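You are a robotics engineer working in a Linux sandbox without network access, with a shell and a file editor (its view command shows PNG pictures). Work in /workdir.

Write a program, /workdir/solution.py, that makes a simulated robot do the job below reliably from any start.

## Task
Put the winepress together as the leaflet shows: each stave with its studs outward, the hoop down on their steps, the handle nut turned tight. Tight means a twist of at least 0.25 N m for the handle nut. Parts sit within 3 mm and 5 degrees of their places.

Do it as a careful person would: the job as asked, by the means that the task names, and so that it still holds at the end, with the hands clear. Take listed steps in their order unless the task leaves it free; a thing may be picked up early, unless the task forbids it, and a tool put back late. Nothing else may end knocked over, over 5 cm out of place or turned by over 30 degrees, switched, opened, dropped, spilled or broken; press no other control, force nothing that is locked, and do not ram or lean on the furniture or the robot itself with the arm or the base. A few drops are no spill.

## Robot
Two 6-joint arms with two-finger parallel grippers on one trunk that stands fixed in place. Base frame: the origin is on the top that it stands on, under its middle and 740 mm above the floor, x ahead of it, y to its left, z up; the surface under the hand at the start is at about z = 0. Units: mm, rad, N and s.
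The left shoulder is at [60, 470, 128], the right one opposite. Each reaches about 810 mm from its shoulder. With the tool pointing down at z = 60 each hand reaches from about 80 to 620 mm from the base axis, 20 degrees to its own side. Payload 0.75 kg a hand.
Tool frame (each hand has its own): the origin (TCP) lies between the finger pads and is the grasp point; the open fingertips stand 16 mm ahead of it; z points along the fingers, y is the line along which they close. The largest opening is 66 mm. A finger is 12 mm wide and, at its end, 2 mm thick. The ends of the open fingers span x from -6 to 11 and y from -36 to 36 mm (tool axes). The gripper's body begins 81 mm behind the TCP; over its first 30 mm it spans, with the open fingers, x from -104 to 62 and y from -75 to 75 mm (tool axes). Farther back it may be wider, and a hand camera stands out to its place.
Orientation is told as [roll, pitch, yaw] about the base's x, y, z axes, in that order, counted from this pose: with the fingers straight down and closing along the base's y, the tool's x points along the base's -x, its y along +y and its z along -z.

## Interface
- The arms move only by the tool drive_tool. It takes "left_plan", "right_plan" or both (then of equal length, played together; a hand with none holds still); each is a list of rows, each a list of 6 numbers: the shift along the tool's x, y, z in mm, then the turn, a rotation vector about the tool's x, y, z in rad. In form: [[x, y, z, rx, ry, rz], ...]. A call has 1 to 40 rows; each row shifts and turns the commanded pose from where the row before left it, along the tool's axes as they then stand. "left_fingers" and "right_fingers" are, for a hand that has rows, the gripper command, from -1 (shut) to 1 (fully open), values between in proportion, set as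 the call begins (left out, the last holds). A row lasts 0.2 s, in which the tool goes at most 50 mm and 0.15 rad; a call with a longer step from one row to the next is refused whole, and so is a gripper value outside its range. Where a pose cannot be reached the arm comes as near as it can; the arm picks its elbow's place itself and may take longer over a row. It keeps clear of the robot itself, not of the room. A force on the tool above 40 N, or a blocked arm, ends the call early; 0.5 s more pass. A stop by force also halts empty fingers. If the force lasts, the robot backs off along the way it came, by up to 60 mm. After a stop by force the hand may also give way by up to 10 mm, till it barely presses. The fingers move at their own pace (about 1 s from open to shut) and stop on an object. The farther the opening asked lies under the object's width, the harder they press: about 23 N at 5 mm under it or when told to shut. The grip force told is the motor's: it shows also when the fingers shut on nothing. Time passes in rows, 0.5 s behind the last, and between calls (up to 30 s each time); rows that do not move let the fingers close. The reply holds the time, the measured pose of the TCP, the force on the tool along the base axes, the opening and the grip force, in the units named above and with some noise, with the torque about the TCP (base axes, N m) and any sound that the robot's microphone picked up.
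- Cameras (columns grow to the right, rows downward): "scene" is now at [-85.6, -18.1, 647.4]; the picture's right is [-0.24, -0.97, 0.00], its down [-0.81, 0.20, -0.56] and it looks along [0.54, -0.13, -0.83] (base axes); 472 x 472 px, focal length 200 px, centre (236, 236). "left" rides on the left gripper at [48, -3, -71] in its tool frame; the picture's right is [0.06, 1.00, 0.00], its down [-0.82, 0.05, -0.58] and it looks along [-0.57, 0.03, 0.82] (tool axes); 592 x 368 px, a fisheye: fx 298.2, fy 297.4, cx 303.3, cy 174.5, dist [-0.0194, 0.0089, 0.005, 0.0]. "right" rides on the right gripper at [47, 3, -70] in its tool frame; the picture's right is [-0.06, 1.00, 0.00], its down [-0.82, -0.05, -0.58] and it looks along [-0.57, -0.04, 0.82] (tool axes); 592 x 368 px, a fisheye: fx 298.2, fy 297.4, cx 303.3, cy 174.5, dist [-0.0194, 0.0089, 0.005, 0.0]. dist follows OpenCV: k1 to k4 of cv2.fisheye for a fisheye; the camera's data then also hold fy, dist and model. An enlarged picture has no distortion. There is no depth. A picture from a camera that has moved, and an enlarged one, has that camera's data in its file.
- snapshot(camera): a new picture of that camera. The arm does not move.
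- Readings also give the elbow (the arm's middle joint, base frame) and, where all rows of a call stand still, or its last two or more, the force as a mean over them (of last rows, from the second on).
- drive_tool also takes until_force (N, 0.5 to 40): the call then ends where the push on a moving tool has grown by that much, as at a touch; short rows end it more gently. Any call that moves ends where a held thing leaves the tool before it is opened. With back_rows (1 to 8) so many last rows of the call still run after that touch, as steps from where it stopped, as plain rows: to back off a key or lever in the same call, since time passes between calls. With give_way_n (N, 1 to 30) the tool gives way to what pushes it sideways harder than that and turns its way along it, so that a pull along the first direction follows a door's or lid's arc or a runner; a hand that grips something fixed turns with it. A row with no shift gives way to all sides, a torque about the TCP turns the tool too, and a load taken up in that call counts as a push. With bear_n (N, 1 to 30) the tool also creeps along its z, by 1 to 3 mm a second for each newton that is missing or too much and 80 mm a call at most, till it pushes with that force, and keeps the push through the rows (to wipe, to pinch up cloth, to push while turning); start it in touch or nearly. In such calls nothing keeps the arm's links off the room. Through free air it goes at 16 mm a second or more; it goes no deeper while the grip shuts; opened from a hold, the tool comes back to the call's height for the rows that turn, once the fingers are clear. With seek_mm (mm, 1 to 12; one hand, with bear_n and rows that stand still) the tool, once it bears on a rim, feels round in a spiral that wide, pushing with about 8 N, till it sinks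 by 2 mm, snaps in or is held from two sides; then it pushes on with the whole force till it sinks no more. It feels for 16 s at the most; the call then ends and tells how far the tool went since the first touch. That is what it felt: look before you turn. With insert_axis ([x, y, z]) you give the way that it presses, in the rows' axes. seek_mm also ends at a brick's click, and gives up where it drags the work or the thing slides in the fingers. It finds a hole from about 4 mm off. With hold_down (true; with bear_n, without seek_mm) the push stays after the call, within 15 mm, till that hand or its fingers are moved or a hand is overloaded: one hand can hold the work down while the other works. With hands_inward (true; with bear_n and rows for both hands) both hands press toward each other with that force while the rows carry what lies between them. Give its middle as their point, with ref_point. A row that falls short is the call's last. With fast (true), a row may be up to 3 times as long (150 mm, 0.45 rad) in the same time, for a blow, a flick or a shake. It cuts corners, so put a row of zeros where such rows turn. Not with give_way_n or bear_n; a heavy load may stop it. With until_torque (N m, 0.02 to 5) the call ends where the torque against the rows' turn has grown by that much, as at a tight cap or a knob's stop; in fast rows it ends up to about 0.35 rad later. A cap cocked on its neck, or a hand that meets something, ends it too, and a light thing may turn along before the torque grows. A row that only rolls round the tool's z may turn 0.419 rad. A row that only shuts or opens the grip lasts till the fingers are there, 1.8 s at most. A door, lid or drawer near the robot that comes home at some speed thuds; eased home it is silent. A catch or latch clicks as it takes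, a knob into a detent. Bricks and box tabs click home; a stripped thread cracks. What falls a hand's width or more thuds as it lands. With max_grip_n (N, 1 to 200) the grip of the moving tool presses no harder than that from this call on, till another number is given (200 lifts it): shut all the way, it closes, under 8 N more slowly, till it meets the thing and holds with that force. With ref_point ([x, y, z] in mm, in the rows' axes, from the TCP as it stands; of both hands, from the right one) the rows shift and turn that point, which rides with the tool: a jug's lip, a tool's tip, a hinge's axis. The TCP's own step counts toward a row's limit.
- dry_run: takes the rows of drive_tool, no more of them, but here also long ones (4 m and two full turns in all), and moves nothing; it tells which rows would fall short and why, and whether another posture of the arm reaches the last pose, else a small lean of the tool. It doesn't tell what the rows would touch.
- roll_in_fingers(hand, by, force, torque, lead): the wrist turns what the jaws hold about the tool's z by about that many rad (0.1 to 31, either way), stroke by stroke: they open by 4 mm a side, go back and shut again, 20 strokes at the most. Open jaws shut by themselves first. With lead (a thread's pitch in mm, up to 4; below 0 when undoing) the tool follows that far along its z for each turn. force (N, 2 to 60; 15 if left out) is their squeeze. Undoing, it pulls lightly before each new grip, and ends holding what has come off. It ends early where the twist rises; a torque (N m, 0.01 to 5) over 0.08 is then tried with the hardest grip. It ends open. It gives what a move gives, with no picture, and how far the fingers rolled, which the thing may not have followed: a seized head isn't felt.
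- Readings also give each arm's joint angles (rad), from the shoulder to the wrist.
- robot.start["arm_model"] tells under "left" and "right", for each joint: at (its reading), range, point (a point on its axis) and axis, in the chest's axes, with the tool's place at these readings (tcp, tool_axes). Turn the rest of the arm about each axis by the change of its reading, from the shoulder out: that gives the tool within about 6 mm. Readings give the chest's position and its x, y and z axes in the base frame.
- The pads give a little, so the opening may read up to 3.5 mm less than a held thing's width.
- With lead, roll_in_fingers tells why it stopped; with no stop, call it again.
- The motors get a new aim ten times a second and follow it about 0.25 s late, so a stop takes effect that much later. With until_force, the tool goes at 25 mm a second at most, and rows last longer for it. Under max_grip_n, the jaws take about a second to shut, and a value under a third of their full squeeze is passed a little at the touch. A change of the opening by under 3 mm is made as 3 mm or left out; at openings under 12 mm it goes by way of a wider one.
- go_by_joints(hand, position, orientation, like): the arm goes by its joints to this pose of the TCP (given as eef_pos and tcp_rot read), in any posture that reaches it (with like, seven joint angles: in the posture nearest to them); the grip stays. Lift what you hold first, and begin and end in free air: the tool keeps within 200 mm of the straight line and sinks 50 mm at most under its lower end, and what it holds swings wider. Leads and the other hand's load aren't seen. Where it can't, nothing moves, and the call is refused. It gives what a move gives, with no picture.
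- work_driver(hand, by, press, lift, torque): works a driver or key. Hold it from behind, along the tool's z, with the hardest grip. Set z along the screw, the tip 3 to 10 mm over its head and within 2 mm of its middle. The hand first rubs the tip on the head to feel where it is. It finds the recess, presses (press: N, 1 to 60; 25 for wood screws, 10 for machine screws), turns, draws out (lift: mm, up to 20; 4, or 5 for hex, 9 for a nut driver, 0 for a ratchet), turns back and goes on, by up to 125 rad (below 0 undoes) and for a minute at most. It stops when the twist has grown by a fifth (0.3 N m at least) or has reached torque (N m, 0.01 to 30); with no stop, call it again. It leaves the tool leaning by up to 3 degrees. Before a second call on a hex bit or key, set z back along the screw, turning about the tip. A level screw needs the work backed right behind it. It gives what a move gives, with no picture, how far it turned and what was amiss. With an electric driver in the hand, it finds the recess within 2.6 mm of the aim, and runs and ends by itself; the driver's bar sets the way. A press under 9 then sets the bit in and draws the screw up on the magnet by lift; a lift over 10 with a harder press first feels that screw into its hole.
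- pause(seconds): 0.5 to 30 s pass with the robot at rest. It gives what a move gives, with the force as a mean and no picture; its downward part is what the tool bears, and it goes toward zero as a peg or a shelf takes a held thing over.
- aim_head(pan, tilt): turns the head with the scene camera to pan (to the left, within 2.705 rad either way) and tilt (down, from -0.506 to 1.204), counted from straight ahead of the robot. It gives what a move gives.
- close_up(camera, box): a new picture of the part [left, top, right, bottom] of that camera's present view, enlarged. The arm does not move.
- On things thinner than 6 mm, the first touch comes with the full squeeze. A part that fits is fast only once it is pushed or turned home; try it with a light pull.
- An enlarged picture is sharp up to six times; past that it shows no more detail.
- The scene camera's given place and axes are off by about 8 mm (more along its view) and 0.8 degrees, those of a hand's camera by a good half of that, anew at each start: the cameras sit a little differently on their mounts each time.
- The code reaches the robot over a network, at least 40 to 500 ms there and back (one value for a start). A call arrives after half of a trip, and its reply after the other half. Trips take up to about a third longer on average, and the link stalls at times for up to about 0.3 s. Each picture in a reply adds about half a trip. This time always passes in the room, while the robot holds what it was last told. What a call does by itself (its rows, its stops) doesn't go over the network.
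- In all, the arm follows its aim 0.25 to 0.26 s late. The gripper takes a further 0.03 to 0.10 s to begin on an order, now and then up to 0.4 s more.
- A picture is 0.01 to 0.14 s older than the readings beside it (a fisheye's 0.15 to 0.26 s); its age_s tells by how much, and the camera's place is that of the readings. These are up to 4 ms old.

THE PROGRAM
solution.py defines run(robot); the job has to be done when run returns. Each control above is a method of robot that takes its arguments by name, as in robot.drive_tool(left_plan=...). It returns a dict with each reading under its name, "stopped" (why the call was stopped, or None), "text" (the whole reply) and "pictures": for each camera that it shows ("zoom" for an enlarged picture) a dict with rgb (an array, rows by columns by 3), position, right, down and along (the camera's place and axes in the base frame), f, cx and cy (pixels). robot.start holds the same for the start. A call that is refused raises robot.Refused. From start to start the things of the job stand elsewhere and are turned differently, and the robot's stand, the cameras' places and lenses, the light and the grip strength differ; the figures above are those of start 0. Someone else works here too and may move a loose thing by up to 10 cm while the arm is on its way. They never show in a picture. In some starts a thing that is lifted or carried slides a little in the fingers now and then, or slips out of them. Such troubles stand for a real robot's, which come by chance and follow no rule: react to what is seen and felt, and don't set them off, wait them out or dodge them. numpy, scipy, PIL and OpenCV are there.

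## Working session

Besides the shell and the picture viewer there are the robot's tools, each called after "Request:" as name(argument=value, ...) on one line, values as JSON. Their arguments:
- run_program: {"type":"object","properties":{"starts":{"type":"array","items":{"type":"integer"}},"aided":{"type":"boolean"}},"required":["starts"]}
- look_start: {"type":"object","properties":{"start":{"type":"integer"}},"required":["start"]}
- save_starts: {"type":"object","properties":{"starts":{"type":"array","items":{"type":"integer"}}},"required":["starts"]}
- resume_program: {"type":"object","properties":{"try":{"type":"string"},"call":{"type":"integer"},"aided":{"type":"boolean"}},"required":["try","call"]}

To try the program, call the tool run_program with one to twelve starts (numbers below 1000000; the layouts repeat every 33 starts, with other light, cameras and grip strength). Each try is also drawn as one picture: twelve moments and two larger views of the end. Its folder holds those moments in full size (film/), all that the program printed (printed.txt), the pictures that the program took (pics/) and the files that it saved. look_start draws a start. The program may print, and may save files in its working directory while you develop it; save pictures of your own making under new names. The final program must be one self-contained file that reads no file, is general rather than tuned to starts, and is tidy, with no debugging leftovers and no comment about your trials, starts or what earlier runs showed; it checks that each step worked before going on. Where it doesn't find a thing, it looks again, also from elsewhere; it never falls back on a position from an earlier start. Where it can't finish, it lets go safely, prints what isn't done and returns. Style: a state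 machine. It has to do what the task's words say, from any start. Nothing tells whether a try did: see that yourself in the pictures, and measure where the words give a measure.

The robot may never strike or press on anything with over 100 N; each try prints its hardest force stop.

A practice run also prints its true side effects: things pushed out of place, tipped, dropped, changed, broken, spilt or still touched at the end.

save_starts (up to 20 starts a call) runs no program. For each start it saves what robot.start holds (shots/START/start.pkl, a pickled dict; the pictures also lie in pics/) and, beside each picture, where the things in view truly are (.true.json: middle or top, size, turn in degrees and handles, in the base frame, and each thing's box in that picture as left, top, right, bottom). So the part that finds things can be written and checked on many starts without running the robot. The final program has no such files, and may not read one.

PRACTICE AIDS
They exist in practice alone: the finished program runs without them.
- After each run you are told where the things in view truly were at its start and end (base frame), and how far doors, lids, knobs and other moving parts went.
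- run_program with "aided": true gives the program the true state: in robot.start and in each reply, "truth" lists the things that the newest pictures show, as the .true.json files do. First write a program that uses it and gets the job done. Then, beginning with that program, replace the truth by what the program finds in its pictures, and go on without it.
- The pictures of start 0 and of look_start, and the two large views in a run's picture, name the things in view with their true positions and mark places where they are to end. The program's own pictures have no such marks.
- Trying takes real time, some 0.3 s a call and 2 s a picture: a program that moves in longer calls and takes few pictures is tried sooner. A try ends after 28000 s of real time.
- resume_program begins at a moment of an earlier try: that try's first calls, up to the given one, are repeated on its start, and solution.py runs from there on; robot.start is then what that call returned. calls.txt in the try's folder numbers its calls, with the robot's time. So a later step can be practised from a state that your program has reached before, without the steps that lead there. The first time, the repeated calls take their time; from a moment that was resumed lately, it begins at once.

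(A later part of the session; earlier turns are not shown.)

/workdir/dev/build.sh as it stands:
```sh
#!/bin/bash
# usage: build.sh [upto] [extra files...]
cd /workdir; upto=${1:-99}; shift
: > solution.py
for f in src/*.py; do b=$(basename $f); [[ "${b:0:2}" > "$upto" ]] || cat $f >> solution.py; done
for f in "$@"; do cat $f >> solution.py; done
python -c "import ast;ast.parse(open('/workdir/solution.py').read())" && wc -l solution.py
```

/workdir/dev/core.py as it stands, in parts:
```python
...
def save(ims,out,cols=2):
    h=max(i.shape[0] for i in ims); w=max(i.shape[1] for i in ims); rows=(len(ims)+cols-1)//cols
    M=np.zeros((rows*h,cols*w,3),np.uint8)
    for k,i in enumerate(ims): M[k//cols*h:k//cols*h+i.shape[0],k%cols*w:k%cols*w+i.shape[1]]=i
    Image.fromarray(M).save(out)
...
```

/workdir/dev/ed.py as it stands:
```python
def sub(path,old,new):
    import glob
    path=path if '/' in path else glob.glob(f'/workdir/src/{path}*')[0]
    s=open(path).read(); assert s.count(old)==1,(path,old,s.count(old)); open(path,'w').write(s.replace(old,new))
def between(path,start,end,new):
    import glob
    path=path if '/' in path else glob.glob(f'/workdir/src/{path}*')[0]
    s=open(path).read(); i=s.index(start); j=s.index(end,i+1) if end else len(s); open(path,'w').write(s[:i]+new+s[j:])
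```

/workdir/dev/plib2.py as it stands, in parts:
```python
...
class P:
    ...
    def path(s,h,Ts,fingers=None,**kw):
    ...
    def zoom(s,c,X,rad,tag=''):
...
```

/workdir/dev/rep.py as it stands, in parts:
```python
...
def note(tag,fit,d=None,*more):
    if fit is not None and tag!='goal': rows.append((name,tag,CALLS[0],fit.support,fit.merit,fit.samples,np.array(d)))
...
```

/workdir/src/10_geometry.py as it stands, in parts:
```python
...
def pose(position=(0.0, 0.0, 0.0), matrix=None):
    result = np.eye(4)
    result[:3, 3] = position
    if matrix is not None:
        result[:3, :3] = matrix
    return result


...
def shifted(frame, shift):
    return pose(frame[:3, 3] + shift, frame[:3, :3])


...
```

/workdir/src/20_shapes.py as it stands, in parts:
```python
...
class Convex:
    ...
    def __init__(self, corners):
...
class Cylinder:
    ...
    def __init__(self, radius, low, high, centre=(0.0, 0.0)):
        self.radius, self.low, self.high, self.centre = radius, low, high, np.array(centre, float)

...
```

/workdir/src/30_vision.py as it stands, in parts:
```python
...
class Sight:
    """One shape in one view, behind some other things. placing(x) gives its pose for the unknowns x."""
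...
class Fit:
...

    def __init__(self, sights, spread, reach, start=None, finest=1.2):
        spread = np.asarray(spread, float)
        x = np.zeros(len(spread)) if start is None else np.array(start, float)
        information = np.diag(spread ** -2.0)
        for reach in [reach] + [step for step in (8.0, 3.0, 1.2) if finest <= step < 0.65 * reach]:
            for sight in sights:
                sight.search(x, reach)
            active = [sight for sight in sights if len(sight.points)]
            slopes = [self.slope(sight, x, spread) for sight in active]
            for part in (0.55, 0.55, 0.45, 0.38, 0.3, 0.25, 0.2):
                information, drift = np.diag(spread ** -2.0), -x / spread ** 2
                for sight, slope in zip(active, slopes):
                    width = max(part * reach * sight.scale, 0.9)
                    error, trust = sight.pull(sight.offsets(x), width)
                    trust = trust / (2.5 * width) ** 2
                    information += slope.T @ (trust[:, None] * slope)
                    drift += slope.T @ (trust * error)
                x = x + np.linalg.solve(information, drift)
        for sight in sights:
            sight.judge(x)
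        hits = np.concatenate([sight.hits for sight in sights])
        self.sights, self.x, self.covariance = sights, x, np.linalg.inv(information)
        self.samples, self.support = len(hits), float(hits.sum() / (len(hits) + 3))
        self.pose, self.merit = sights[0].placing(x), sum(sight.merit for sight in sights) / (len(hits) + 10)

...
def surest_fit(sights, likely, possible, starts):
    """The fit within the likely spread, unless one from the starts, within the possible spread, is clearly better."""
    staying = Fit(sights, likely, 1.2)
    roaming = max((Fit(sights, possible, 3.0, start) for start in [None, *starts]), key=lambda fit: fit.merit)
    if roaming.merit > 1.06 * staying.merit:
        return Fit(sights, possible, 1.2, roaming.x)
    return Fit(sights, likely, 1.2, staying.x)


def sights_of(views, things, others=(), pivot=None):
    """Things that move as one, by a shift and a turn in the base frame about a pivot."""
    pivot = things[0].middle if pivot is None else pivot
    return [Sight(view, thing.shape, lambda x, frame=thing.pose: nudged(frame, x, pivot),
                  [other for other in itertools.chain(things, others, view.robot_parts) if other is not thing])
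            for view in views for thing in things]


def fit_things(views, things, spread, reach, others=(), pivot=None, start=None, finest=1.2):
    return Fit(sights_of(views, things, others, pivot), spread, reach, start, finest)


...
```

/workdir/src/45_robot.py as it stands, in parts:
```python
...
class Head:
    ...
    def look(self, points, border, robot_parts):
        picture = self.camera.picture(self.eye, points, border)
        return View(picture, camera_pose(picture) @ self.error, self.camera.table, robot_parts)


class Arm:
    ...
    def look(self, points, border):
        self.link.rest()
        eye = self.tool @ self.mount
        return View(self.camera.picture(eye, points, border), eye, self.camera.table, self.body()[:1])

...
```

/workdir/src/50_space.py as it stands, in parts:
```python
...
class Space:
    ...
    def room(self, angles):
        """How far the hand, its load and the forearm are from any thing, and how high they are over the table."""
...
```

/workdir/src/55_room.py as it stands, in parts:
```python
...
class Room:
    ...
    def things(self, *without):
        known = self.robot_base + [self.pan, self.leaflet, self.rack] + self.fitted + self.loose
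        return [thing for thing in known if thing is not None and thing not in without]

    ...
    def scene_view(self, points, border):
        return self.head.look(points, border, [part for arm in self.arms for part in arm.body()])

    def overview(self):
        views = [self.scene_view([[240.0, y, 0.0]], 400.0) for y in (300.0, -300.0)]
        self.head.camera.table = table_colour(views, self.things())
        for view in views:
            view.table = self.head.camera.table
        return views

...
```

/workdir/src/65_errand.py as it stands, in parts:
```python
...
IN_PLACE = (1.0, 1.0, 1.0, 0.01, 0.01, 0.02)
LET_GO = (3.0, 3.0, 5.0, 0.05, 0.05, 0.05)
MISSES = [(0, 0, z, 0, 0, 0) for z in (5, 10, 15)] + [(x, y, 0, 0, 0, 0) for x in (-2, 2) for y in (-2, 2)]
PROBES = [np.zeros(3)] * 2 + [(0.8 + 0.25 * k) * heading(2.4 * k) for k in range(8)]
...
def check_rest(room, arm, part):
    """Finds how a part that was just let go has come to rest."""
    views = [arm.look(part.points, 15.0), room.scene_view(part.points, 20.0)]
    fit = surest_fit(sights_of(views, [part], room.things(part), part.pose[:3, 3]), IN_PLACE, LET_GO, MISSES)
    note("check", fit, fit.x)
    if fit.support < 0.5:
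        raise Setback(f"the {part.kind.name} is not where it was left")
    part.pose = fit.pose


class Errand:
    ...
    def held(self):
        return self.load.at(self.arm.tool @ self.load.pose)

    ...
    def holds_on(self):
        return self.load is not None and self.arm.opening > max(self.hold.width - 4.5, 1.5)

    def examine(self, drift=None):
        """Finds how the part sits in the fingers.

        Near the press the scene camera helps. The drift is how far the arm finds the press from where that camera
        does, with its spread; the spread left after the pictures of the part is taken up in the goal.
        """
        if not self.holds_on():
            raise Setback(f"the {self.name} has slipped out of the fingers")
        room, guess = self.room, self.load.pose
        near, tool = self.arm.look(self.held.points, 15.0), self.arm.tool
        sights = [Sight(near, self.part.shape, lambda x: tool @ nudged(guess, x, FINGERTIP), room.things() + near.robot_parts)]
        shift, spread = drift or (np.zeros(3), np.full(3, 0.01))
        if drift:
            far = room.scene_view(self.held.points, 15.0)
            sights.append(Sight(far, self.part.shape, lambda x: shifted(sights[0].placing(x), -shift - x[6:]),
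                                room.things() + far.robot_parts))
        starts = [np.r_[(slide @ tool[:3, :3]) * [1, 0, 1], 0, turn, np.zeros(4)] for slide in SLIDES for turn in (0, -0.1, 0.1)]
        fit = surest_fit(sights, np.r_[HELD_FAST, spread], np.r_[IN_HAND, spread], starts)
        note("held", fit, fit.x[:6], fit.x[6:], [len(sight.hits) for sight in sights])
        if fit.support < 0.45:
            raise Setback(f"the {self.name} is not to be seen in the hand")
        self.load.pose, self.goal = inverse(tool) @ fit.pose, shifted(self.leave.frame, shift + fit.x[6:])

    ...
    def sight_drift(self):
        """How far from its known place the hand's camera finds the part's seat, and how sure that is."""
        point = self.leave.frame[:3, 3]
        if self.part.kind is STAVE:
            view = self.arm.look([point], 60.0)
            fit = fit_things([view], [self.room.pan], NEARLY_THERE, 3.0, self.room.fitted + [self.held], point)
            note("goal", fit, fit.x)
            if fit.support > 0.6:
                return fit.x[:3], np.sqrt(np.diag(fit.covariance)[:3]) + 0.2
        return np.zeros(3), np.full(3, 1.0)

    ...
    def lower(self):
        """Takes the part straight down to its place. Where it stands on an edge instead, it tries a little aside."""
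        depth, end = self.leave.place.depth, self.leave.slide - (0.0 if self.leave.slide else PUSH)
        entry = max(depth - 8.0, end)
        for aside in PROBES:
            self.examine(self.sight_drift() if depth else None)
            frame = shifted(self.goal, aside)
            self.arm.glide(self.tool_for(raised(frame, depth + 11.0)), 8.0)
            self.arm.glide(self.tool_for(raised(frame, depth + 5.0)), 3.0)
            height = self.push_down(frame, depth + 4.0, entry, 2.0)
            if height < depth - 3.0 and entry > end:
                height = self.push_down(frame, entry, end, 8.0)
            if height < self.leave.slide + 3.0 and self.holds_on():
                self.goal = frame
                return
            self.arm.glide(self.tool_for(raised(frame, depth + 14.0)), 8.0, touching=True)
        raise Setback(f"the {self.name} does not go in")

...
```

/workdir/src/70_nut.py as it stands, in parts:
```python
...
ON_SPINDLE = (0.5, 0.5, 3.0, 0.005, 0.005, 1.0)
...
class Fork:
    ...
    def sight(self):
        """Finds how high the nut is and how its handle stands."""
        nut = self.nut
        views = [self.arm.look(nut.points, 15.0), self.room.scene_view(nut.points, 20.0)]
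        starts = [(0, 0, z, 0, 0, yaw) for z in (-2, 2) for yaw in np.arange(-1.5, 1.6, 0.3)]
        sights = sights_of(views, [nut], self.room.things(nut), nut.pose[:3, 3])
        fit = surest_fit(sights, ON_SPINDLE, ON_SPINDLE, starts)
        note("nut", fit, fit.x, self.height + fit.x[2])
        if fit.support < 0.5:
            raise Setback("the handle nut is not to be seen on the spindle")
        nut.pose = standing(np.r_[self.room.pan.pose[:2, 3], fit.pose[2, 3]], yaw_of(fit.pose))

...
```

```bash
cd /workdir; python - <<'E'
import sys; sys.path.insert(0,'dev')
from ed import *
sub('30','def __init__(self, sights, spread, reach, start=None, finest=1.2):','def __init__(self, sights, spread, reach, start=(), finest=1.2):')
sub('30','x = np.zeros(len(spread)) if start is None else np.array(start, float)','x = np.r_[start, np.zeros(len(spread) - len(start))]')
sub('30','for start in [None, *starts]','for start in [(), *starts]')
sub('30','pivot=None, start=None, finest=1.2','pivot=None, start=(), finest=1.2')
sub('55','''    def overview(self):''','''    def second_sight(self, thing, first, drift=np.zeros(3)):
        """The scene camera's sight of a thing that a hand's camera has in sight.

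        The two cameras place it apart by a known drift, and by three more unknowns.
        """
        view = self.scene_view(thing.points, 20.0)
        return Sight(view, thing.shape, lambda x: shifted(first.placing(x), -drift - x[6:]),
                     self.things(thing) + view.robot_parts)

    def fit_twice_seen(self, arm, part, likely, possible, starts):
        """Fits a resting part as a hand's camera and the scene camera show it."""
        sights = sights_of([arm.look(part.points, 15.0)], [part], self.things(part), part.pose[:3, 3])
        sights.append(self.second_sight(part, sights[0]))
        return surest_fit(sights, likely + DRIFT, possible + DRIFT, starts)

    def overview(self):''')
sub('55','STOCK = ','DRIFT = (1.2, 1.2, 1.2)\nSTOCK = ')
sub('65','''    views = [arm.look(part.points, 15.0), room.scene_view(part.points, 20.0)]
    fit = surest_fit(sights_of(views, [part], room.things(part), part.pose[:3, 3]), IN_PLACE, LET_GO, MISSES)
    note("check", fit, fit.x)''','''    fit = room.fit_twice_seen(arm, part, IN_PLACE, LET_GO, MISSES)
    note("check", fit, fit.x[:6], fit.x[6:])''')
sub('65','''            far = room.scene_view(self.held.points, 15.0)
            sights.append(Sight(far, self.part.shape, lambda x: shifted(sights[0].placing(x), -shift - x[6:]),
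                                room.things() + far.robot_parts))
''','''            sights.append(room.second_sight(self.held, sights[0], shift))
''')
sub('65','0, turn, np.zeros(4)] for slide','0, turn] for slide')
sub('65','MISSES = [(0, 0, z, 0, 0, 0) for z in (5, 10, 15)] + [(x, y, 0, 0, 0, 0) for x in (-2, 2) for y in (-2, 2)]','MISSES = [(0, 0, z) for z in (5, 10, 15)] + [(x, y) for x in (-2, 2) for y in (-2, 2)]')
sub('65','return np.zeros(3), np.full(3, 1.0)','return np.zeros(3), DRIFT')
sub('70','''        views = [self.arm.look(nut.points, 15.0), self.room.scene_view(nut.points, 20.0)]
''','')
sub('70','''        sights = sights_of(views, [nut], self.room.things(nut), nut.pose[:3, 3])
        fit = surest_fit(sights, ON_SPINDLE, ON_SPINDLE, starts)
        note("nut", fit, fit.x, self.height + fit.x[2])''','''        fit = self.room.fit_twice_seen(self.arm, nut, ON_SPINDLE, ON_SPINDLE, starts)
        note("nut", fit, fit.x[:6], self.height + fit.x[2])''')
sub('65','''        entry = max(depth - 8.0, end)
''','''        entry, low_enough = max(depth - 8.0, end), self.leave.slide + np.clip(0.3 * depth, 3.0, 6.0)
''')
sub('65','if height < self.leave.slide + 3.0 and self.holds_on():','if height < low_enough and self.holds_on():')
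E
python dev/rep.py 031,032 CHECK . 0.7; python dev/rep.py 031,032 LOWER . 0.7
```

```text
('drain', 'check') 11 support 0.81 0.84 merit 0.38 0.47 shift 0.8 1.2
('handl', 'check') 12 support 0.77 0.87 merit 0.60 0.68 shift 0.6 1.2
('hoop', 'check') 11 support 0.75 0.82 merit 0.74 0.80 shift 0.9 2.0
('press', 'check') 11 support 0.83 0.89 merit 0.65 0.74 shift 0.4 1.3
('space', 'check') 22 support 0.72 0.87 merit 0.48 0.76 shift 0.8 1.9
('stave', 'check') 132 support 0.71 0.87 merit 0.34 0.71 shift 0.7 2.7
('thrus', 'check') 11 support 0.72 0.89 merit 0.64 0.74 shift 0.9 1.4
_start67 space held 150 0.89 0.79 /239 [ 5.1  0.1 11.8 -0.1 -0.4  0. ] []
_start67 space held 157 0.88 0.76 /256 [-0.9 -0.2  8.7  0.3  3.9 -0.1] []
_start67 stave held 297 0.88 0.69 /127 [-0.1 -0.   3.8  0.5 -0.4 -0.1] []
start102 hoop held 509 0.70 0.68 /397 [ 0.1  0.   0.1  0.1  0.1 -0.1] []
_start71 press held 147 0.85 0.74 /249 [ 1.7  0.   6.8  0.  -0.2  0. ] []
_start71 stave held 499 0.86 0.70 /255 [-0.1  0.3  6.  -1.5  0.4  0. ] []
_start73 stave held 347 0.65 0.44 /62 [-0.  -0.   0.   0.2  0.   0.2] []
_start73 hoop held 532 0.69 0.67 /264 [-0.   0.  -0.2 -0.3 -0.1  0.1] []
('drain', 'held') 11 support 0.74 0.78 merit 0.31 0.50 shift 0.0 0.6
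('handl', 'held') 12 support 0.73 0.82 merit 0.49 0.55 shift 0.3 2.3
('hoop', 'held') 11 support 0.69 0.71 merit 0.67 0.70 shift 0.4 2.2
('press', 'held') 11 support 0.72 0.84 merit 0.61 0.71 shift 0.0 7.0
('space', 'held') 23 support 0.83 0.88 merit 0.65 0.76 shift 0.0 12.8
('stave', 'held') 150 support 0.65 0.87 merit 0.37 0.69 shift 0.2 6.0
('thrus', 'held') 12 support 0.75 0.88 merit 0.53 0.67 shift 0.1 2.0
```

```bash
cd /workdir; dev/build.sh 99 dev/dbg.py; python -c "import solution; print('imports')"; ls runs | tail -3; grep -n "low_enough\|fit_twice_seen" src/*.py | cut -c1-140; python - <<'E'
import glob,os
for d in sorted(glob.glob('/workdir/runs/032*')):
    f=sorted(glob.glob(d+'/n*_nut+.jpg'))[-1]; print(f)
E
```

```text
2416 solution.py
imports
032_start73
032_start74
032_start75
src/55_room.py:57:    def fit_twice_seen(self, arm, part, likely, possible, starts):
src/65_errand.py:17:    fit = room.fit_twice_seen(arm, part, IN_PLACE, LET_GO, MISSES)
src/65_errand.py:150:        entry, low_enough = max(depth - 8.0, end), self.leave.slide + np.clip(0.3 * depth, 3.0, 6.0)
src/65_errand.py:159:            if height < low_enough and self.holds_on():
src/70_nut.py:51:        fit = self.room.fit_twice_seen(self.arm, nut, ON_SPINDLE, ON_SPINDLE, starts)
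/workdir/runs/032_start100/n0709_nut+.jpg
/workdir/runs/032_start102/n0664_nut+.jpg
/workdir/runs/032_start70/n0717_nut+.jpg
/workdir/runs/032_start71/n0851_nut+.jpg
/workdir/runs/032_start72/n0773_nut+.jpg
/workdir/runs/032_start73/n0686_nut+.jpg
/workdir/runs/032_start74/n0654_nut+.jpg
/workdir/runs/032_start75/n0691_nut+.jpg
```

```bash
cd /workdir; cat > dev/ends.py <<'E'
"""montage of the last scene close-up of each run"""
import sys,glob,os
from PIL import Image,ImageDraw
D=sorted(glob.glob(f'/workdir/runs/{sys.argv[1]}*')); W=290; cols=4
M=Image.new('RGB',(W*cols,W*((len(D)+cols-1)//cols)))
for i,d in enumerate(D):
    F=sorted(glob.glob(d+'/pics/*zoom.png'),key=lambda f:int(os.path.basename(f).split('_')[0]))
    im=Image.open(F[-1]).convert('RGB'); im.thumbnail((W,W)); ImageDraw.Draw(im).text((3,3),os.path.basename(d),fill=(255,255,0)); M.paste(im,(i%cols*W,i//cols*W))
M.save('/workdir/tmp/m.png')
E
python dev/ends.py 032 && echo ok
```

```text
ok
```

View /workdir/tmp/m.png

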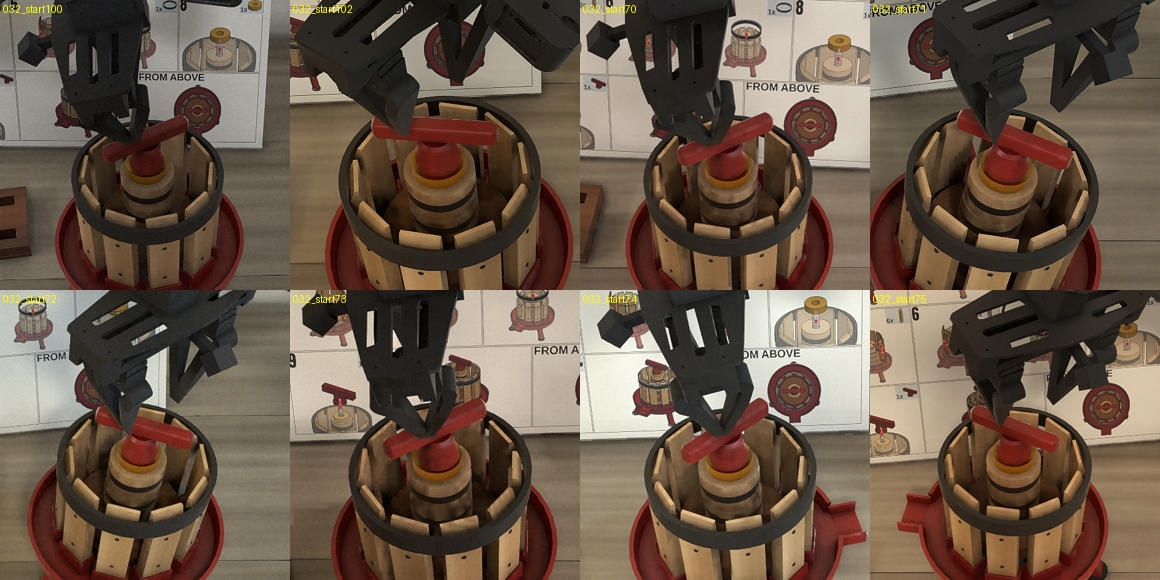

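Request:
run_program(starts=[76,77,78,79,80,81,82,83,84,85,86,87])

```text
start 76: the program ran to its end; ended at 1315 s after 692 calls; force stops 0; side effects: none; picture: runs/033_start76/film.png
truly, at the start (base frame, mm): press pan middle [205.0, -56.0, 100.0], turned -97.0 degrees; stave middle [433.0, 355.0, 62.0], turned -102.0 degrees; stave middle [423.0, 308.0, 62.0], turned -102.0 degrees; stave middle [414.0, 261.0, 62.0], turned -102.0 degrees; stave middle [404.0, 214.0, 62.0], turned -102.0 degrees; stave middle [394.0, 167.0, 62.0], turned -102.0 degrees; stave middle [384.0, 365.0, 62.0], turned -102.0 degrees; stave middle [375.0, 318.0, 62.0], turned -102.0 degrees; stave middle [365.0, 271.0, 62.0], turned -102.0 degrees; stave middle [355.0, 224.0, 62.0], turned -102.0 degrees; stave middle [345.0, 177.0, 62.0], turned -102.0 degrees; hoop middle [432.0, -258.0, 9.0], turned -89.0 degrees; drain disc middle [256.0, -263.0, 11.0], turned -72.0 degrees; pressing plate middle [263.0, -400.0, 15.0], turned -82.0 degrees; spacer block middle [566.0, -309.0, 15.0], turned 41.0 degrees; spacer block middle [477.0, -408.0, 15.0], turned 164.0 degrees
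truly, at the end (base frame, mm): press pan middle [205.0, -56.0, 100.0], turned -97.0 degrees; stave middle [269.0, -83.0, 118.0], turned 65.0 degrees; stave middle [242.0, -112.0, 118.0], turned 29.0 degrees; stave middle [204.0, -119.0, 118.0], turned -7.0 degrees; stave middle [169.0, -103.0, 118.0], turned -43.0 degrees; stave middle [150.0, -68.0, 118.0], turned -79.0 degrees; stave middle [274.0, -45.0, 118.0], turned 101.0 degrees; stave middle [255.0, -10.0, 118.0], turned 137.0 degrees; stave middle [220.0, 6.0, 118.0], turned 173.0 degrees; stave middle [182.0, -1.0, 118.0], turned -151.0 degrees; stave middle [155.0, -30.0, 118.0], turned -115.0 degrees; hoop middle [212.0, -57.0, 161.0], turned -46.0 degrees; drain disc middle [212.0, -56.0, 73.0], turned -54.0 degrees; pressing plate middle [212.0, -57.0, 99.0], turned -40.0 degrees; spacer block middle [213.0, -57.0, 129.0], turned 83.0 degrees; spacer block middle [212.0, -56.0, 159.0], turned -142.0 degrees
The winepress is together and its nut is tight.
seats left 0 calls 692

start 77: the program ran to its end; ended at 1418 s after 691 calls; force stops 0; side effects: none; picture: runs/033_start77/film.png
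truly, at the start (base frame, mm): press pan middle [333.0, 150.0, 100.0], turned -96.0 degrees; stave middle [426.0, 542.0, 62.0], turned -93.0 degrees; stave middle [423.0, 494.0, 62.0], turned -93.0 degrees; stave middle [420.0, 446.0, 62.0], turned -93.0 degrees; stave middle [417.0, 398.0, 62.0], turned -93.0 degrees; stave middle [414.0, 351.0, 62.0], turned -93.0 degrees; stave middle [376.0, 545.0, 62.0], turned -93.0 degrees; stave middle [373.0, 497.0, 62.0], turned -93.0 degrees; stave middle [370.0, 449.0, 62.0], turned -93.0 degrees; stave middle [367.0, 401.0, 62.0], turned -93.0 degrees; stave middle [364.0, 353.0, 62.0], turned -93.0 degrees; hoop middle [420.0, -65.0, 9.0], turned -90.0 degrees; drain disc middle [265.0, -70.0, 11.0], turned -91.0 degrees; pressing plate middle [134.0, -241.0, 15.0], turned -176.0 degrees; spacer block middle [259.0, -175.0, 15.0], turned -154.0 degrees; spacer block middle [403.0, -263.0, 15.0], turned -151.0 degrees
truly, at the end (base frame, mm): press pan middle [333.0, 150.0, 100.0], turned -96.0 degrees; stave middle [397.0, 123.0, 118.0], turned 65.0 degrees; stave middle [371.0, 94.0, 118.0], turned 29.0 degrees; stave middle [332.0, 87.0, 118.0], turned -6.0 degrees; stave middle [297.0, 103.0, 118.0], turned -42.0 degrees; stave middle [278.0, 137.0, 118.0], turned -78.0 degrees; stave middle [401.0, 162.0, 118.0], turned 102.0 degrees; stave middle [382.0, 196.0, 118.0], turned 138.0 degrees; stave middle [346.0, 212.0, 118.0], turned 174.0 degrees; stave middle [309.0, 204.0, 118.0], turned -150.0 degrees; stave middle [282.0, 176.0, 118.0], turned -115.0 degrees; hoop middle [339.0, 149.0, 161.0], turned -60.0 degrees; drain disc middle [340.0, 149.0, 73.0], turned -74.0 degrees; pressing plate middle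 [340.0, 149.0, 99.0], turned -56.0 degrees; spacer block middle [340.0, 149.0, 129.0], turned -173.0 degrees; spacer block middle [339.0, 149.0, 159.0], turned -98.0 degrees
grasp: the left arm was stopped: stopped in row 7 (left hand): the held thing left the tool; the commanded pose is now the measured one
The winepress is together and its nut is tight.
seats left 0 calls 691

start 78: the program ran to its end; ended at 1114 s after 633 calls; force stops 0; side effects: none; picture: runs/033_start78/film.png
truly, at the start (base frame, mm): press pan middle [215.0, 59.0, 100.0], turned 105.0 degrees; stave middle [395.0, 421.0, 62.0], turned -90.0 degrees; stave middle [395.0, 373.0, 62.0], turned -90.0 degrees; stave middle [395.0, 325.0, 62.0], turned -90.0 degrees; stave middle [395.0, 277.0, 62.0], turned -90.0 degrees; stave middle [395.0, 229.0, 62.0], turned -90.0 degrees; stave middle [345.0, 421.0, 62.0], turned -90.0 degrees; stave middle [345.0, 373.0, 62.0], turned -90.0 degrees; stave middle [345.0, 325.0, 62.0], turned -90.0 degrees; stave middle [345.0, 277.0, 62.0], turned -90.0 degrees; stave middle [345.0, 229.0, 62.0], turned -90.0 degrees; hoop middle [462.0, -181.0, 9.0], turned -77.0 degrees; drain disc middle [213.0, -164.0, 11.0], turned 4.0 degrees; pressing plate middle [143.0, -323.0, 15.0], turned -54.0 degrees; spacer block middle [326.0, -340.0, 15.0], turned -151.0 degrees; spacer block middle [441.0, -380.0, 15.0], turned -78.0 degrees
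truly, at the end (base frame, mm): press pan middle [215.0, 59.0, 100.0], turned 105.0 degrees; stave middle [146.0, 61.0, 118.0], turned -93.0 degrees; stave middle [160.0, 97.0, 118.0], turned -130.0 degrees; stave middle [193.0, 118.0, 118.0], turned -166.0 degrees; stave middle [232.0, 115.0, 118.0], turned 159.0 degrees; stave middle [262.0, 91.0, 118.0], turned 123.0 degrees; stave middle [156.0, 23.0, 118.0], turned -57.0 degrees; stave middle [186.0, -1.0, 118.0], turned -21.0 degrees; stave middle [225.0, -4.0, 118.0], turned 15.0 degrees; stave middle [257.0, 17.0, 118.0], turned 51.0 degrees; stave middle [271.0, 53.0, 118.0], turned 87.0 degrees; hoop middle [208.0, 57.0, 161.0], turned 19.0 degrees; drain disc middle [209.0, 57.0, 73.0], turned 89.0 degrees; pressing plate middle [209.0, 56.0, 99.0], turned -173.0 degrees; spacer block middle [209.0, 57.0, 159.0], turned 175.0 degrees; spacer block middle [209.0, 57.0, 129.0], turned -89.0 degrees
The winepress is together and its nut is tight.
seats left 0 calls 633

start 79: the program ran to its end; ended at 1391 s after 702 calls; force stops 0; side effects: none; picture: runs/033_start79/film.png
truly, at the start (base frame, mm): press pan middle [339.0, -29.0, 100.0], turned -85.0 degrees; stave middle [376.0, 327.0, 62.0], turned -86.0 degrees; stave middle [379.0, 280.0, 62.0], turned -86.0 degrees; stave middle [383.0, 232.0, 62.0], turned -86.0 degrees; stave middle [386.0, 184.0, 62.0], turned -86.0 degrees; stave middle [389.0, 136.0, 62.0], turned -86.0 degrees; stave middle [326.0, 324.0, 62.0], turned -86.0 degrees; stave middle [330.0, 276.0, 62.0], turned -86.0 degrees; stave middle [333.0, 228.0, 62.0], turned -86.0 degrees; stave middle [336.0, 180.0, 62.0], turned -86.0 degrees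; stave middle [339.0, 133.0, 62.0], turned -86.0 degrees; hoop middle [418.0, -251.0, 9.0], turned -88.0 degrees; drain disc middle [182.0, -247.0, 11.0], turned 179.0 degrees; pressing plate middle [378.0, -417.0, 15.0], turned 31.0 degrees; spacer block middle [572.0, -296.0, 15.0], turned -115.0 degrees; spacer block middle [568.0, -437.0, 15.0], turned 6.0 degrees
truly, at the end (base frame, mm): press pan middle [339.0, -29.0, 100.0], turned -85.0 degrees; stave middle [407.0, -42.0, 118.0], turned 77.0 degrees; stave middle [387.0, -75.0, 118.0], turned 41.0 degrees; stave middle [352.0, -91.0, 118.0], turned 5.0 degrees; stave middle [314.0, -82.0, 118.0], turned -31.0 degrees; stave middle [288.0, -53.0, 118.0], turned -67.0 degrees; stave middle [404.0, -3.0, 118.0], turned 113.0 degrees; stave middle [378.0, 26.0, 118.0], turned 149.0 degrees; stave middle [340.0, 35.0, 118.0], turned -175.0 degrees; stave middle [304.0, 20.0, 118.0], turned -139.0 degrees; stave middle [285.0, -14.0, 118.0], turned -103.0 degrees; hoop middle [345.0, -28.0, 161.0], turned 3.0 degrees; drain disc middle [346.0, -29.0, 73.0], turned 89.0 degrees; pressing plate middle [345.0, -28.0, 99.0], turned 145.0 degrees; spacer block middle [346.0, -29.0, 129.0], turned -86.0 degrees; spacer block middle [346.0, -29.0, 159.0], turned 47.0 degrees
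The winepress is together and its nut is tight.
seats left 0 calls 702

start 80: the program ran to its end; ended at 1671 s after 866 calls; force stops 0; side effects: none; picture: runs/033_start80/film.png
truly, at the start (base frame, mm): press pan middle [312.0, -10.0, 100.0], turned -101.0 degrees; stave middle [349.0, 345.0, 62.0], turned -95.0 degrees; stave middle [345.0, 297.0, 62.0], turned -95.0 degrees; stave middle [341.0, 249.0, 62.0], turned -95.0 degrees; stave middle [337.0, 201.0, 62.0], turned -95.0 degrees; stave middle [333.0, 153.0, 62.0], turned -95.0 degrees; stave middle [299.0, 349.0, 62.0], turned -95.0 degrees; stave middle [295.0, 301.0, 62.0], turned -95.0 degrees; stave middle [291.0, 253.0, 62.0], turned -95.0 degrees; stave middle [287.0, 206.0, 62.0], turned -95.0 degrees; stave middle [283.0, 158.0, 62.0], turned -95.0 degrees; hoop middle [402.0, -254.0, 9.0], turned -62.0 degrees; drain disc middle [234.0, -228.0, 11.0], turned -90.0 degrees; pressing plate middle [93.0, -302.0, 15.0], turned 164.0 degrees; spacer block middle [560.0, -401.0, 15.0], turned -13.0 degrees; spacer block middle [260.0, -408.0, 15.0], turned 18.0 degrees
truly, at the end (base frame, mm): press pan middle [312.0, -10.0, 100.0], turned -101.0 degrees; stave middle [373.0, -42.0, 118.0], turned 61.0 degrees; stave middle [345.0, -69.0, 118.0], turned 25.0 degrees; stave middle [306.0, -73.0, 118.0], turned -12.0 degrees; stave middle [273.0, -55.0, 118.0], turned -47.0 degrees; stave middle [256.0, -19.0, 118.0], turned -83.0 degrees; stave middle [381.0, -4.0, 118.0], turned 97.0 degrees; stave middle [365.0, 31.0, 118.0], turned 133.0 degrees; stave middle [331.0, 50.0, 118.0], turned 169.0 degrees; stave middle [292.0, 45.0, 118.0], turned -155.0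 degrees; stave middle [264.0, 19.0, 118.0], turned -119.0 degrees; hoop middle [318.0, -11.0, 161.0], turned -97.0 degrees; drain disc middle [318.0, -12.0, 73.0], turned -161.0 degrees; pressing plate middle [318.0, -12.0, 99.0], turned 20.0 degrees; spacer block middle [319.0, -12.0, 129.0], turned 23.0 degrees; spacer block middle [319.0, -12.0, 159.0], turned 139.0 degrees
choose: no spacer block is in sight
choose: no thrust washer is in sight
The winepress is together and its nut is tight.
seats left 0 calls 866

start 81: the program ran to its end; ended at 2137 s after 1230 calls; force stops 1, the hardest at 40 N; side effects: none; picture: runs/033_start81/film.png
truly, at the start (base frame, mm): press pan middle [391.0, -33.0, 100.0], turned -89.0 degrees; stave middle [446.0, 312.0, 62.0], turned -93.0 degrees; stave middle [444.0, 264.0, 62.0], turned -93.0 degrees; stave middle [441.0, 216.0, 62.0], turned -93.0 degrees; stave middle [438.0, 168.0, 62.0], turned -93.0 degrees; stave middle [436.0, 120.0, 62.0], turned -93.0 degrees; stave middle [397.0, 314.0, 62.0], turned -93.0 degrees; stave middle [394.0, 266.0, 62.0], turned -93.0 degrees; stave middle [391.0, 218.0, 62.0], turned -93.0 degrees; stave middle [388.0, 171.0, 62.0], turned -93.0 degrees; stave middle [386.0, 123.0, 62.0], turned -93.0 degrees; hoop middle [428.0, -270.0, 9.0], turned -94.0 degrees; drain disc middle [142.0, -124.0, 11.0], turned 54.0 degrees; pressing plate middle [264.0, -460.0, 15.0], turned 161.0 degrees; spacer block middle [257.0, -175.0, 15.0], turned -176.0 degrees; spacer block middle [157.0, -310.0, 15.0], turned 89.0 degrees
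truly, at the end (base frame, mm): press pan middle [391.0, -33.0, 100.0], turned -89.0 degrees; stave middle [459.0, -51.0, 118.0], turned 73.0 degrees; stave middle [436.0, -82.0, 118.0], turned 37.0 degrees; stave middle [399.0, -95.0, 118.0], turned 1.0 degrees; stave middle [362.0, -84.0, 118.0], turned -35.0 degrees; stave middle [339.0, -53.0, 118.0], turned -71.0 degrees; stave middle [458.0, -12.0, 118.0], turned 109.0 degrees; stave middle [435.0, 19.0, 118.0], turned 145.0 degrees; stave middle [397.0, 31.0, 118.0], turned -179.0 degrees; stave middle [360.0, 18.0, 118.0], turned -143.0 degrees; stave middle [338.0, -14.0, 118.0], turned -107.0 degrees; hoop middle [398.0, -33.0, 161.0], turned -151.0 degrees; drain disc middle [398.0, -32.0, 73.0], turned 102.0 degrees; pressing plate middle [399.0, -32.0, 99.0], turned -79.0 degrees; spacer block middle [398.0, -32.0, 129.0], turned 101.0 degrees; spacer block middle [399.0, -32.0, 159.0], turned -114.0 degrees
check: the stave is not where it was left
lower: the stave does not go in
lower: the stave does not go in
lower: the stave does not go in
lower: the stave does not go in
lower: the stave does not go in
lower: the stave does not go in
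The winepress is together and its nut is tight.
seats left 0 calls 1230

start 82: the program ran to its end; ended at 1169 s after 626 calls; force stops 0; side effects: none; picture: runs/033_start82/film.png
truly, at the start (base frame, mm): press pan middle [215.0, 7.0, 100.0], turned 93.0 degrees; stave middle [251.0, 385.0, 62.0], turned -74.0 degrees; stave middle [264.0, 339.0, 62.0], turned -74.0 degrees; stave middle [277.0, 293.0, 62.0], turned -74.0 degrees; stave middle [291.0, 247.0, 62.0], turned -74.0 degrees; stave middle [304.0, 200.0, 62.0], turned -74.0 degrees; stave middle [203.0, 371.0, 62.0], turned -74.0 degrees; stave middle [216.0, 325.0, 62.0], turned -74.0 degrees; stave middle [229.0, 279.0, 62.0], turned -74.0 degrees; stave middle [243.0, 233.0, 62.0], turned -74.0 degrees; stave middle [256.0, 187.0, 62.0], turned -74.0 degrees; hoop middle [364.0, -202.0, 9.0], turned -94.0 degrees; drain disc middle [202.0, -182.0, 11.0], turned -87.0 degrees; pressing plate middle [36.0, -299.0, 15.0], turned -117.0 degrees; spacer block middle [294.0, -411.0, 15.0], turned -110.0 degrees; spacer block middle [412.0, -13.0, 15.0], turned 27.0 degrees
truly, at the end (base frame, mm): press pan middle [215.0, 7.0, 100.0], turned 93.0 degrees; stave middle [147.0, 23.0, 118.0], turned -104.0 degrees; stave middle [168.0, 55.0, 118.0], turned -140.0 degrees; stave middle [204.0, 69.0, 118.0], turned -176.0 degrees; stave middle [241.0, 60.0, 118.0], turned 148.0 degrees; stave middle [266.0, 29.0, 118.0], turned 112.0 degrees; stave middle [149.0, -17.0, 118.0], turned -69.0 degrees; stave middle [174.0, -47.0, 118.0], turned -33.0 degrees; stave middle [212.0, -56.0, 118.0], turned 3.0 degrees; stave middle [248.0, -42.0, 118.0], turned 39.0 degrees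; stave middle [269.0, -9.0, 118.0], turned 75.0 degrees; hoop middle [209.0, 6.0, 161.0], turned -102.0 degrees; drain disc middle [208.0, 7.0, 73.0], turned 0.0 degrees; pressing plate middle [207.0, 6.0, 99.0], turned 90.0 degrees; spacer block middle [208.0, 6.0, 159.0], turned -130.0 degrees; spacer block middle [208.0, 6.0, 129.0], turned 55.0 degrees
The winepress is together and its nut is tight.
seats left 0 calls 626

start 83: the program ran to its end; ended at 2183 s after 1662 calls; force stops 0; side effects: none; picture: runs/033_start83/film.png
truly, at the start (base frame, mm): press pan middle [347.0, -138.0, 100.0], turned -90.0 degrees; stave middle [334.0, 275.0, 62.0], turned -78.0 degrees; stave middle [344.0, 228.0, 62.0], turned -78.0 degrees; stave middle [354.0, 181.0, 62.0], turned -78.0 degrees; stave middle [364.0, 134.0, 62.0], turned -78.0 degrees; stave middle [373.0, 87.0, 62.0], turned -78.0 degrees; stave middle [285.0, 265.0, 62.0], turned -78.0 degrees; stave middle [295.0, 218.0, 62.0], turned -78.0 degrees; stave middle [305.0, 171.0, 62.0], turned -78.0 degrees; stave middle [315.0, 124.0, 62.0], turned -78.0 degrees; stave middle [324.0, 77.0, 62.0], turned -78.0 degrees; hoop middle [338.0, -374.0, 9.0], turned -95.0 degrees; drain disc middle [97.0, -230.0, 11.0], turned 147.0 degrees; pressing plate middle [532.0, -579.0, 15.0], turned -93.0 degrees; spacer block middle [298.0, -557.0, 15.0], turned -43.0 degrees; spacer block middle [468.0, -378.0, 15.0], turned 156.0 degrees
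truly, at the end (base frame, mm): press pan middle [347.0, -138.0, 100.0], turned -90.0 degrees; stave middle [414.0, -157.0, 118.0], turned 72.0 degrees; stave middle [391.0, -189.0, 118.0], turned 36.0 degrees; stave middle [353.0, -75.0, 118.0], turned -180.0 degrees; stave middle [316.0, -87.0, 118.0], turned -144.0 degrees; stave middle [294.0, -118.0, 118.0], turned -108.0 degrees; stave middle [414.0, -119.0, 118.0], turned 108.0 degrees; stave middle [354.0, -201.0, 118.0], turned 0.0 degrees; stave middle [317.0, -189.0, 118.0], turned -36.0 degrees; stave middle [294.0, -158.0, 118.0], turned -72.0 degrees; stave middle [390.0, -87.0, 118.0], turned 144.0 degrees; hoop middle [354.0, -138.0, 161.0], turned -73.0 degrees; drain disc middle [353.0, -138.0, 73.0], turned 112.0 degrees; pressing plate middle [353.0, -138.0, 99.0], turned -33.0 degrees; spacer block middle [354.0, -138.0, 159.0], turned 26.0 degrees; spacer block middle [353.0, -137.0, 129.0], turned -168.0 degrees
carry: the right arm was stopped: stopped in row 5 (right hand): the held thing left the tool; the commanded pose is now the measured one
choose: no handle nut is in sight
choose: no handle nut is in sight
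choose: no handle nut is in sight
choose: no handle nut is in sight
choose: no handle nut is in sight
choose: no handle nut is in sight
choose: no handle nut is in sight
choose: no handle nut is in sight
choose: no handle nut is in sight
choose: no handle nut is in sight
choose: no handle nut is in sight
choose: no handle nut is in sight
Not done: 1 x handle nut not fitted, the handle nut not tight
seats left 1 calls 1662

start 84: the program ran to its end; ended at 1218 s after 688 calls; force stops 0; side effects: none; picture: runs/033_start84/film.png
truly, at the start (base frame, mm): press pan middle [296.0, 63.0, 100.0], turned -96.0 degrees; stave middle [403.0, 436.0, 62.0], turned -107.0 degrees; stave middle [389.0, 390.0, 62.0], turned -107.0 degrees; stave middle [375.0, 344.0, 62.0], turned -107.0 degrees; stave middle [360.0, 298.0, 62.0], turned -107.0 degrees; stave middle [346.0, 253.0, 62.0], turned -107.0 degrees; stave middle [356.0, 451.0, 62.0], turned -107.0 degrees; stave middle [341.0, 405.0, 62.0], turned -107.0 degrees; stave middle [327.0, 359.0, 62.0], turned -107.0 degrees; stave middle [313.0, 313.0, 62.0], turned -107.0 degrees; stave middle [298.0, 268.0, 62.0], turned -107.0 degrees; hoop middle [409.0, -179.0, 9.0], turned -81.0 degrees; drain disc middle [228.0, -129.0, 11.0], turned 108.0 degrees; pressing plate middle [97.0, -279.0, 15.0], turned -156.0 degrees; spacer block middle [537.0, -291.0, 15.0], turned -171.0 degrees; spacer block middle [390.0, -384.0, 15.0], turned 83.0 degrees
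truly, at the end (base frame, mm): press pan middle [296.0, 63.0, 100.0], turned -96.0 degrees; stave middle [360.0, 37.0, 118.0], turned 66.0 degrees; stave middle [334.0, 8.0, 118.0], turned 30.0 degrees; stave middle [296.0, 0.0, 118.0], turned -6.0 degrees; stave middle [261.0, 16.0, 118.0], turned -43.0 degrees; stave middle [241.0, 50.0, 118.0], turned -79.0 degrees; stave middle [365.0, 75.0, 118.0], turned 102.0 degrees; stave middle [346.0, 109.0, 118.0], turned 138.0 degrees; stave middle [310.0, 125.0, 118.0], turned 174.0 degrees; stave middle [272.0, 117.0, 118.0], turned -150.0 degrees; stave middle [246.0, 88.0, 118.0], turned -114.0 degrees; hoop middle [304.0, 61.0, 161.0], turned 31.0 degrees; drain disc middle [303.0, 62.0, 73.0], turned 160.0 degrees; pressing plate middle [303.0, 62.0, 99.0], turned 28.0 degrees; spacer block middle [304.0, 63.0, 129.0], turned 17.0 degrees; spacer block middle [304.0, 63.0, 159.0], turned -33.0 degrees
grasp: the fingers did not close on the spacer block
The winepress is together and its nut is tight.
seats left 0 calls 688

start 85: the program ran to its end; ended at 1290 s after 728 calls; force stops 0; side effects: none; picture: runs/033_start85/film.png
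truly, at the start (base frame, mm): press pan middle [260.0, -35.0, 100.0], turned -79.0 degrees; stave middle [395.0, 321.0, 62.0], turned -90.0 degrees; stave middle [395.0, 273.0, 62.0], turned -90.0 degrees; stave middle [395.0, 225.0, 62.0], turned -90.0 degrees; stave middle [395.0, 177.0, 62.0], turned -90.0 degrees; stave middle [395.0, 129.0, 62.0], turned -90.0 degrees; stave middle [345.0, 321.0, 62.0], turned -90.0 degrees; stave middle [345.0, 273.0, 62.0], turned -90.0 degrees; stave middle [345.0, 225.0, 62.0], turned -90.0 degrees; stave middle [345.0, 177.0, 62.0], turned -90.0 degrees; stave middle [345.0, 129.0, 62.0], turned -90.0 degrees; hoop middle [413.0, -245.0, 9.0], turned -92.0 degrees; drain disc middle [165.0, -276.0, 11.0], turned -166.0 degrees; pressing plate middle [248.0, -503.0, 15.0], turned 173.0 degrees; spacer block middle [376.0, -495.0, 15.0], turned -17.0 degrees; spacer block middle [454.0, -378.0, 15.0], turned 48.0 degrees
truly, at the end (base frame, mm): press pan middle [260.0, -35.0, 100.0], turned -79.0 degrees; stave middle [330.0, -42.0, 118.0], turned 83.0 degrees; stave middle [313.0, -77.0, 118.0], turned 47.0 degrees; stave middle [279.0, -96.0, 118.0], turned 11.0 degrees; stave middle [241.0, -91.0, 118.0], turned -25.0 degrees; stave middle [212.0, -64.0, 118.0], turned -61.0 degrees; stave middle [323.0, -3.0, 118.0], turned 119.0 degrees; stave middle [294.0, 23.0, 118.0], turned 155.0 degrees; stave middle [256.0, 28.0, 118.0], turned -169.0 degrees; stave middle [221.0, 9.0, 118.0], turned -133.0 degrees; stave middle [205.0, -26.0, 118.0], turned -97.0 degrees; hoop middle [268.0, -35.0, 161.0], turned -33.0 degrees; drain disc middle [267.0, -35.0, 73.0], turned 110.0 degrees; pressing plate middle [267.0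, -34.0, 99.0], turned 112.0 degrees; spacer block middle [267.0, -34.0, 159.0], turned -163.0 degrees; spacer block middle [268.0, -33.0, 129.0], turned 36.0 degrees
approach: the spacer block is not where it was
choose: no thrust washer is in sight
The winepress is together and its nut is tight.
seats left 0 calls 728

start 86: the program ran to its end; ended at 1432 s after 660 calls; force stops 0; side effects: none; picture: runs/033_start86/film.png
truly, at the start (base frame, mm): press pan middle [238.0, 30.0, 100.0], turned -91.0 degrees; stave middle [337.0, 379.0, 62.0], turned -94.0 degrees; stave middle [334.0, 331.0, 62.0], turned -94.0 degrees; stave middle [331.0, 283.0, 62.0], turned -94.0 degrees; stave middle [328.0, 235.0, 62.0], turned -94.0 degrees; stave middle [325.0, 187.0, 62.0], turned -94.0 degrees; stave middle [287.0, 382.0, 62.0], turned -94.0 degrees; stave middle [284.0, 334.0, 62.0], turned -94.0 degrees; stave middle [281.0, 286.0, 62.0], turned -94.0 degrees; stave middle [278.0, 238.0, 62.0], turned -94.0 degrees; stave middle [275.0, 190.0, 62.0], turned -94.0 degrees; hoop middle [366.0, -198.0, 9.0], turned -78.0 degrees; drain disc middle [186.0, -156.0, 11.0], turned -169.0 degrees; pressing plate middle [140.0, -317.0, 15.0], turned 149.0 degrees; spacer block middle [541.0, -332.0, 15.0], turned 17.0 degrees; spacer block middle [373.0, -388.0, 15.0], turned -16.0 degrees
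truly, at the end (base frame, mm): press pan middle [238.0, 30.0, 100.0], turned -91.0 degrees; stave middle [305.0, 10.0, 118.0], turned 71.0 degrees; stave middle [281.0, -22.0, 118.0], turned 35.0 degrees; stave middle [244.0, -33.0, 118.0], turned -1.0 degrees; stave middle [207.0, -20.0, 118.0], turned -37.0 degrees; stave middle [185.0, 12.0, 118.0], turned -73.0 degrees; stave middle [305.0, 48.0, 118.0], turned 107.0 degrees; stave middle [284.0, 80.0, 118.0], turned 143.0 degrees; stave middle [246.0, 93.0, 118.0], turned 179.0 degrees; stave middle [209.0, 81.0, 118.0], turned -145.0 degrees; stave middle [186.0, 51.0, 118.0], turned -109.0 degrees; hoop middle [245.0, 31.0, 161.0], turned 15.0 degrees; drain disc middle [245.0, 29.0, 73.0], turned 142.0 degrees; pressing plate middle [246.0, 30.0, 99.0], turned 28.0 degrees; spacer block middle [245.0, 31.0, 129.0], turned 51.0 degrees; spacer block middle [246.0, 31.0, 159.0], turned 115.0 degrees
approach: the stave is not where it was
choose: no thrust washer is in sight
The winepress is together and its nut is tight.
seats left 0 calls 660

start 87: the program ran to its end; ended at 1311 s after 712 calls; force stops 0; side effects: none; picture: runs/033_start87/film.png
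truly, at the start (base frame, mm): press pan middle [284.0, -38.0, 100.0], turned 94.0 degrees; stave middle [411.0, 359.0, 62.0], turned -72.0 degrees; stave middle [427.0, 313.0, 62.0], turned -72.0 degrees; stave middle [442.0, 268.0, 62.0], turned -72.0 degrees; stave middle [457.0, 222.0, 62.0], turned -72.0 degrees; stave middle [472.0, 177.0, 62.0], turned -72.0 degrees; stave middle [364.0, 343.0, 62.0], turned -72.0 degrees; stave middle [379.0, 297.0, 62.0], turned -72.0 degrees; stave middle [394.0, 252.0, 62.0], turned -72.0 degrees; stave middle [410.0, 206.0, 62.0], turned -72.0 degrees; stave middle [425.0, 161.0, 62.0], turned -72.0 degrees; hoop middle [420.0, -265.0, 9.0], turned -90.0 degrees; drain disc middle [265.0, -218.0, 11.0], turned 4.0 degrees; pressing plate middle [132.0, -309.0, 15.0], turned 13.0 degrees; spacer block middle [386.0, -413.0, 15.0], turned 0.0 degrees; spacer block middle [594.0, -281.0, 15.0], turned 119.0 degrees
truly, at the end (base frame, mm): press pan middle [284.0, -38.0, 100.0], turned 94.0 degrees; stave middle [216.0, -23.0, 118.0], turned -104.0 degrees; stave middle [237.0, 10.0, 118.0], turned -140.0 degrees; stave middle [273.0, 24.0, 118.0], turned -176.0 degrees; stave middle [283.0, -101.0, 118.0], turned 4.0 degrees; stave middle [318.0, -86.0, 118.0], turned 40.0 degrees; stave middle [219.0, -63.0, 118.0], turned -68.0 degrees; stave middle [245.0, -92.0, 118.0], turned -32.0 degrees; stave middle [310.0, 15.0, 118.0], turned 148.0 degrees; stave middle [336.0, -14.0, 118.0], turned 112.0 degrees; stave middle [339.0, -53.0, 118.0], turned 76.0 degrees; hoop middle [277.0, -39.0, 161.0], turned -39.0 degrees; drain disc middle [277.0, -39.0, 73.0], turned 92.0 degrees; pressing plate middle [278.0,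 -39.0, 99.0], turned 138.0 degrees; spacer block middle [278.0, -38.0, 159.0], turned -19.0 degrees; spacer block middle [277.0, -38.0, 129.0], turned 160.0 degrees
The winepress is together and its nut is tight.
seats left 0 calls 712
```

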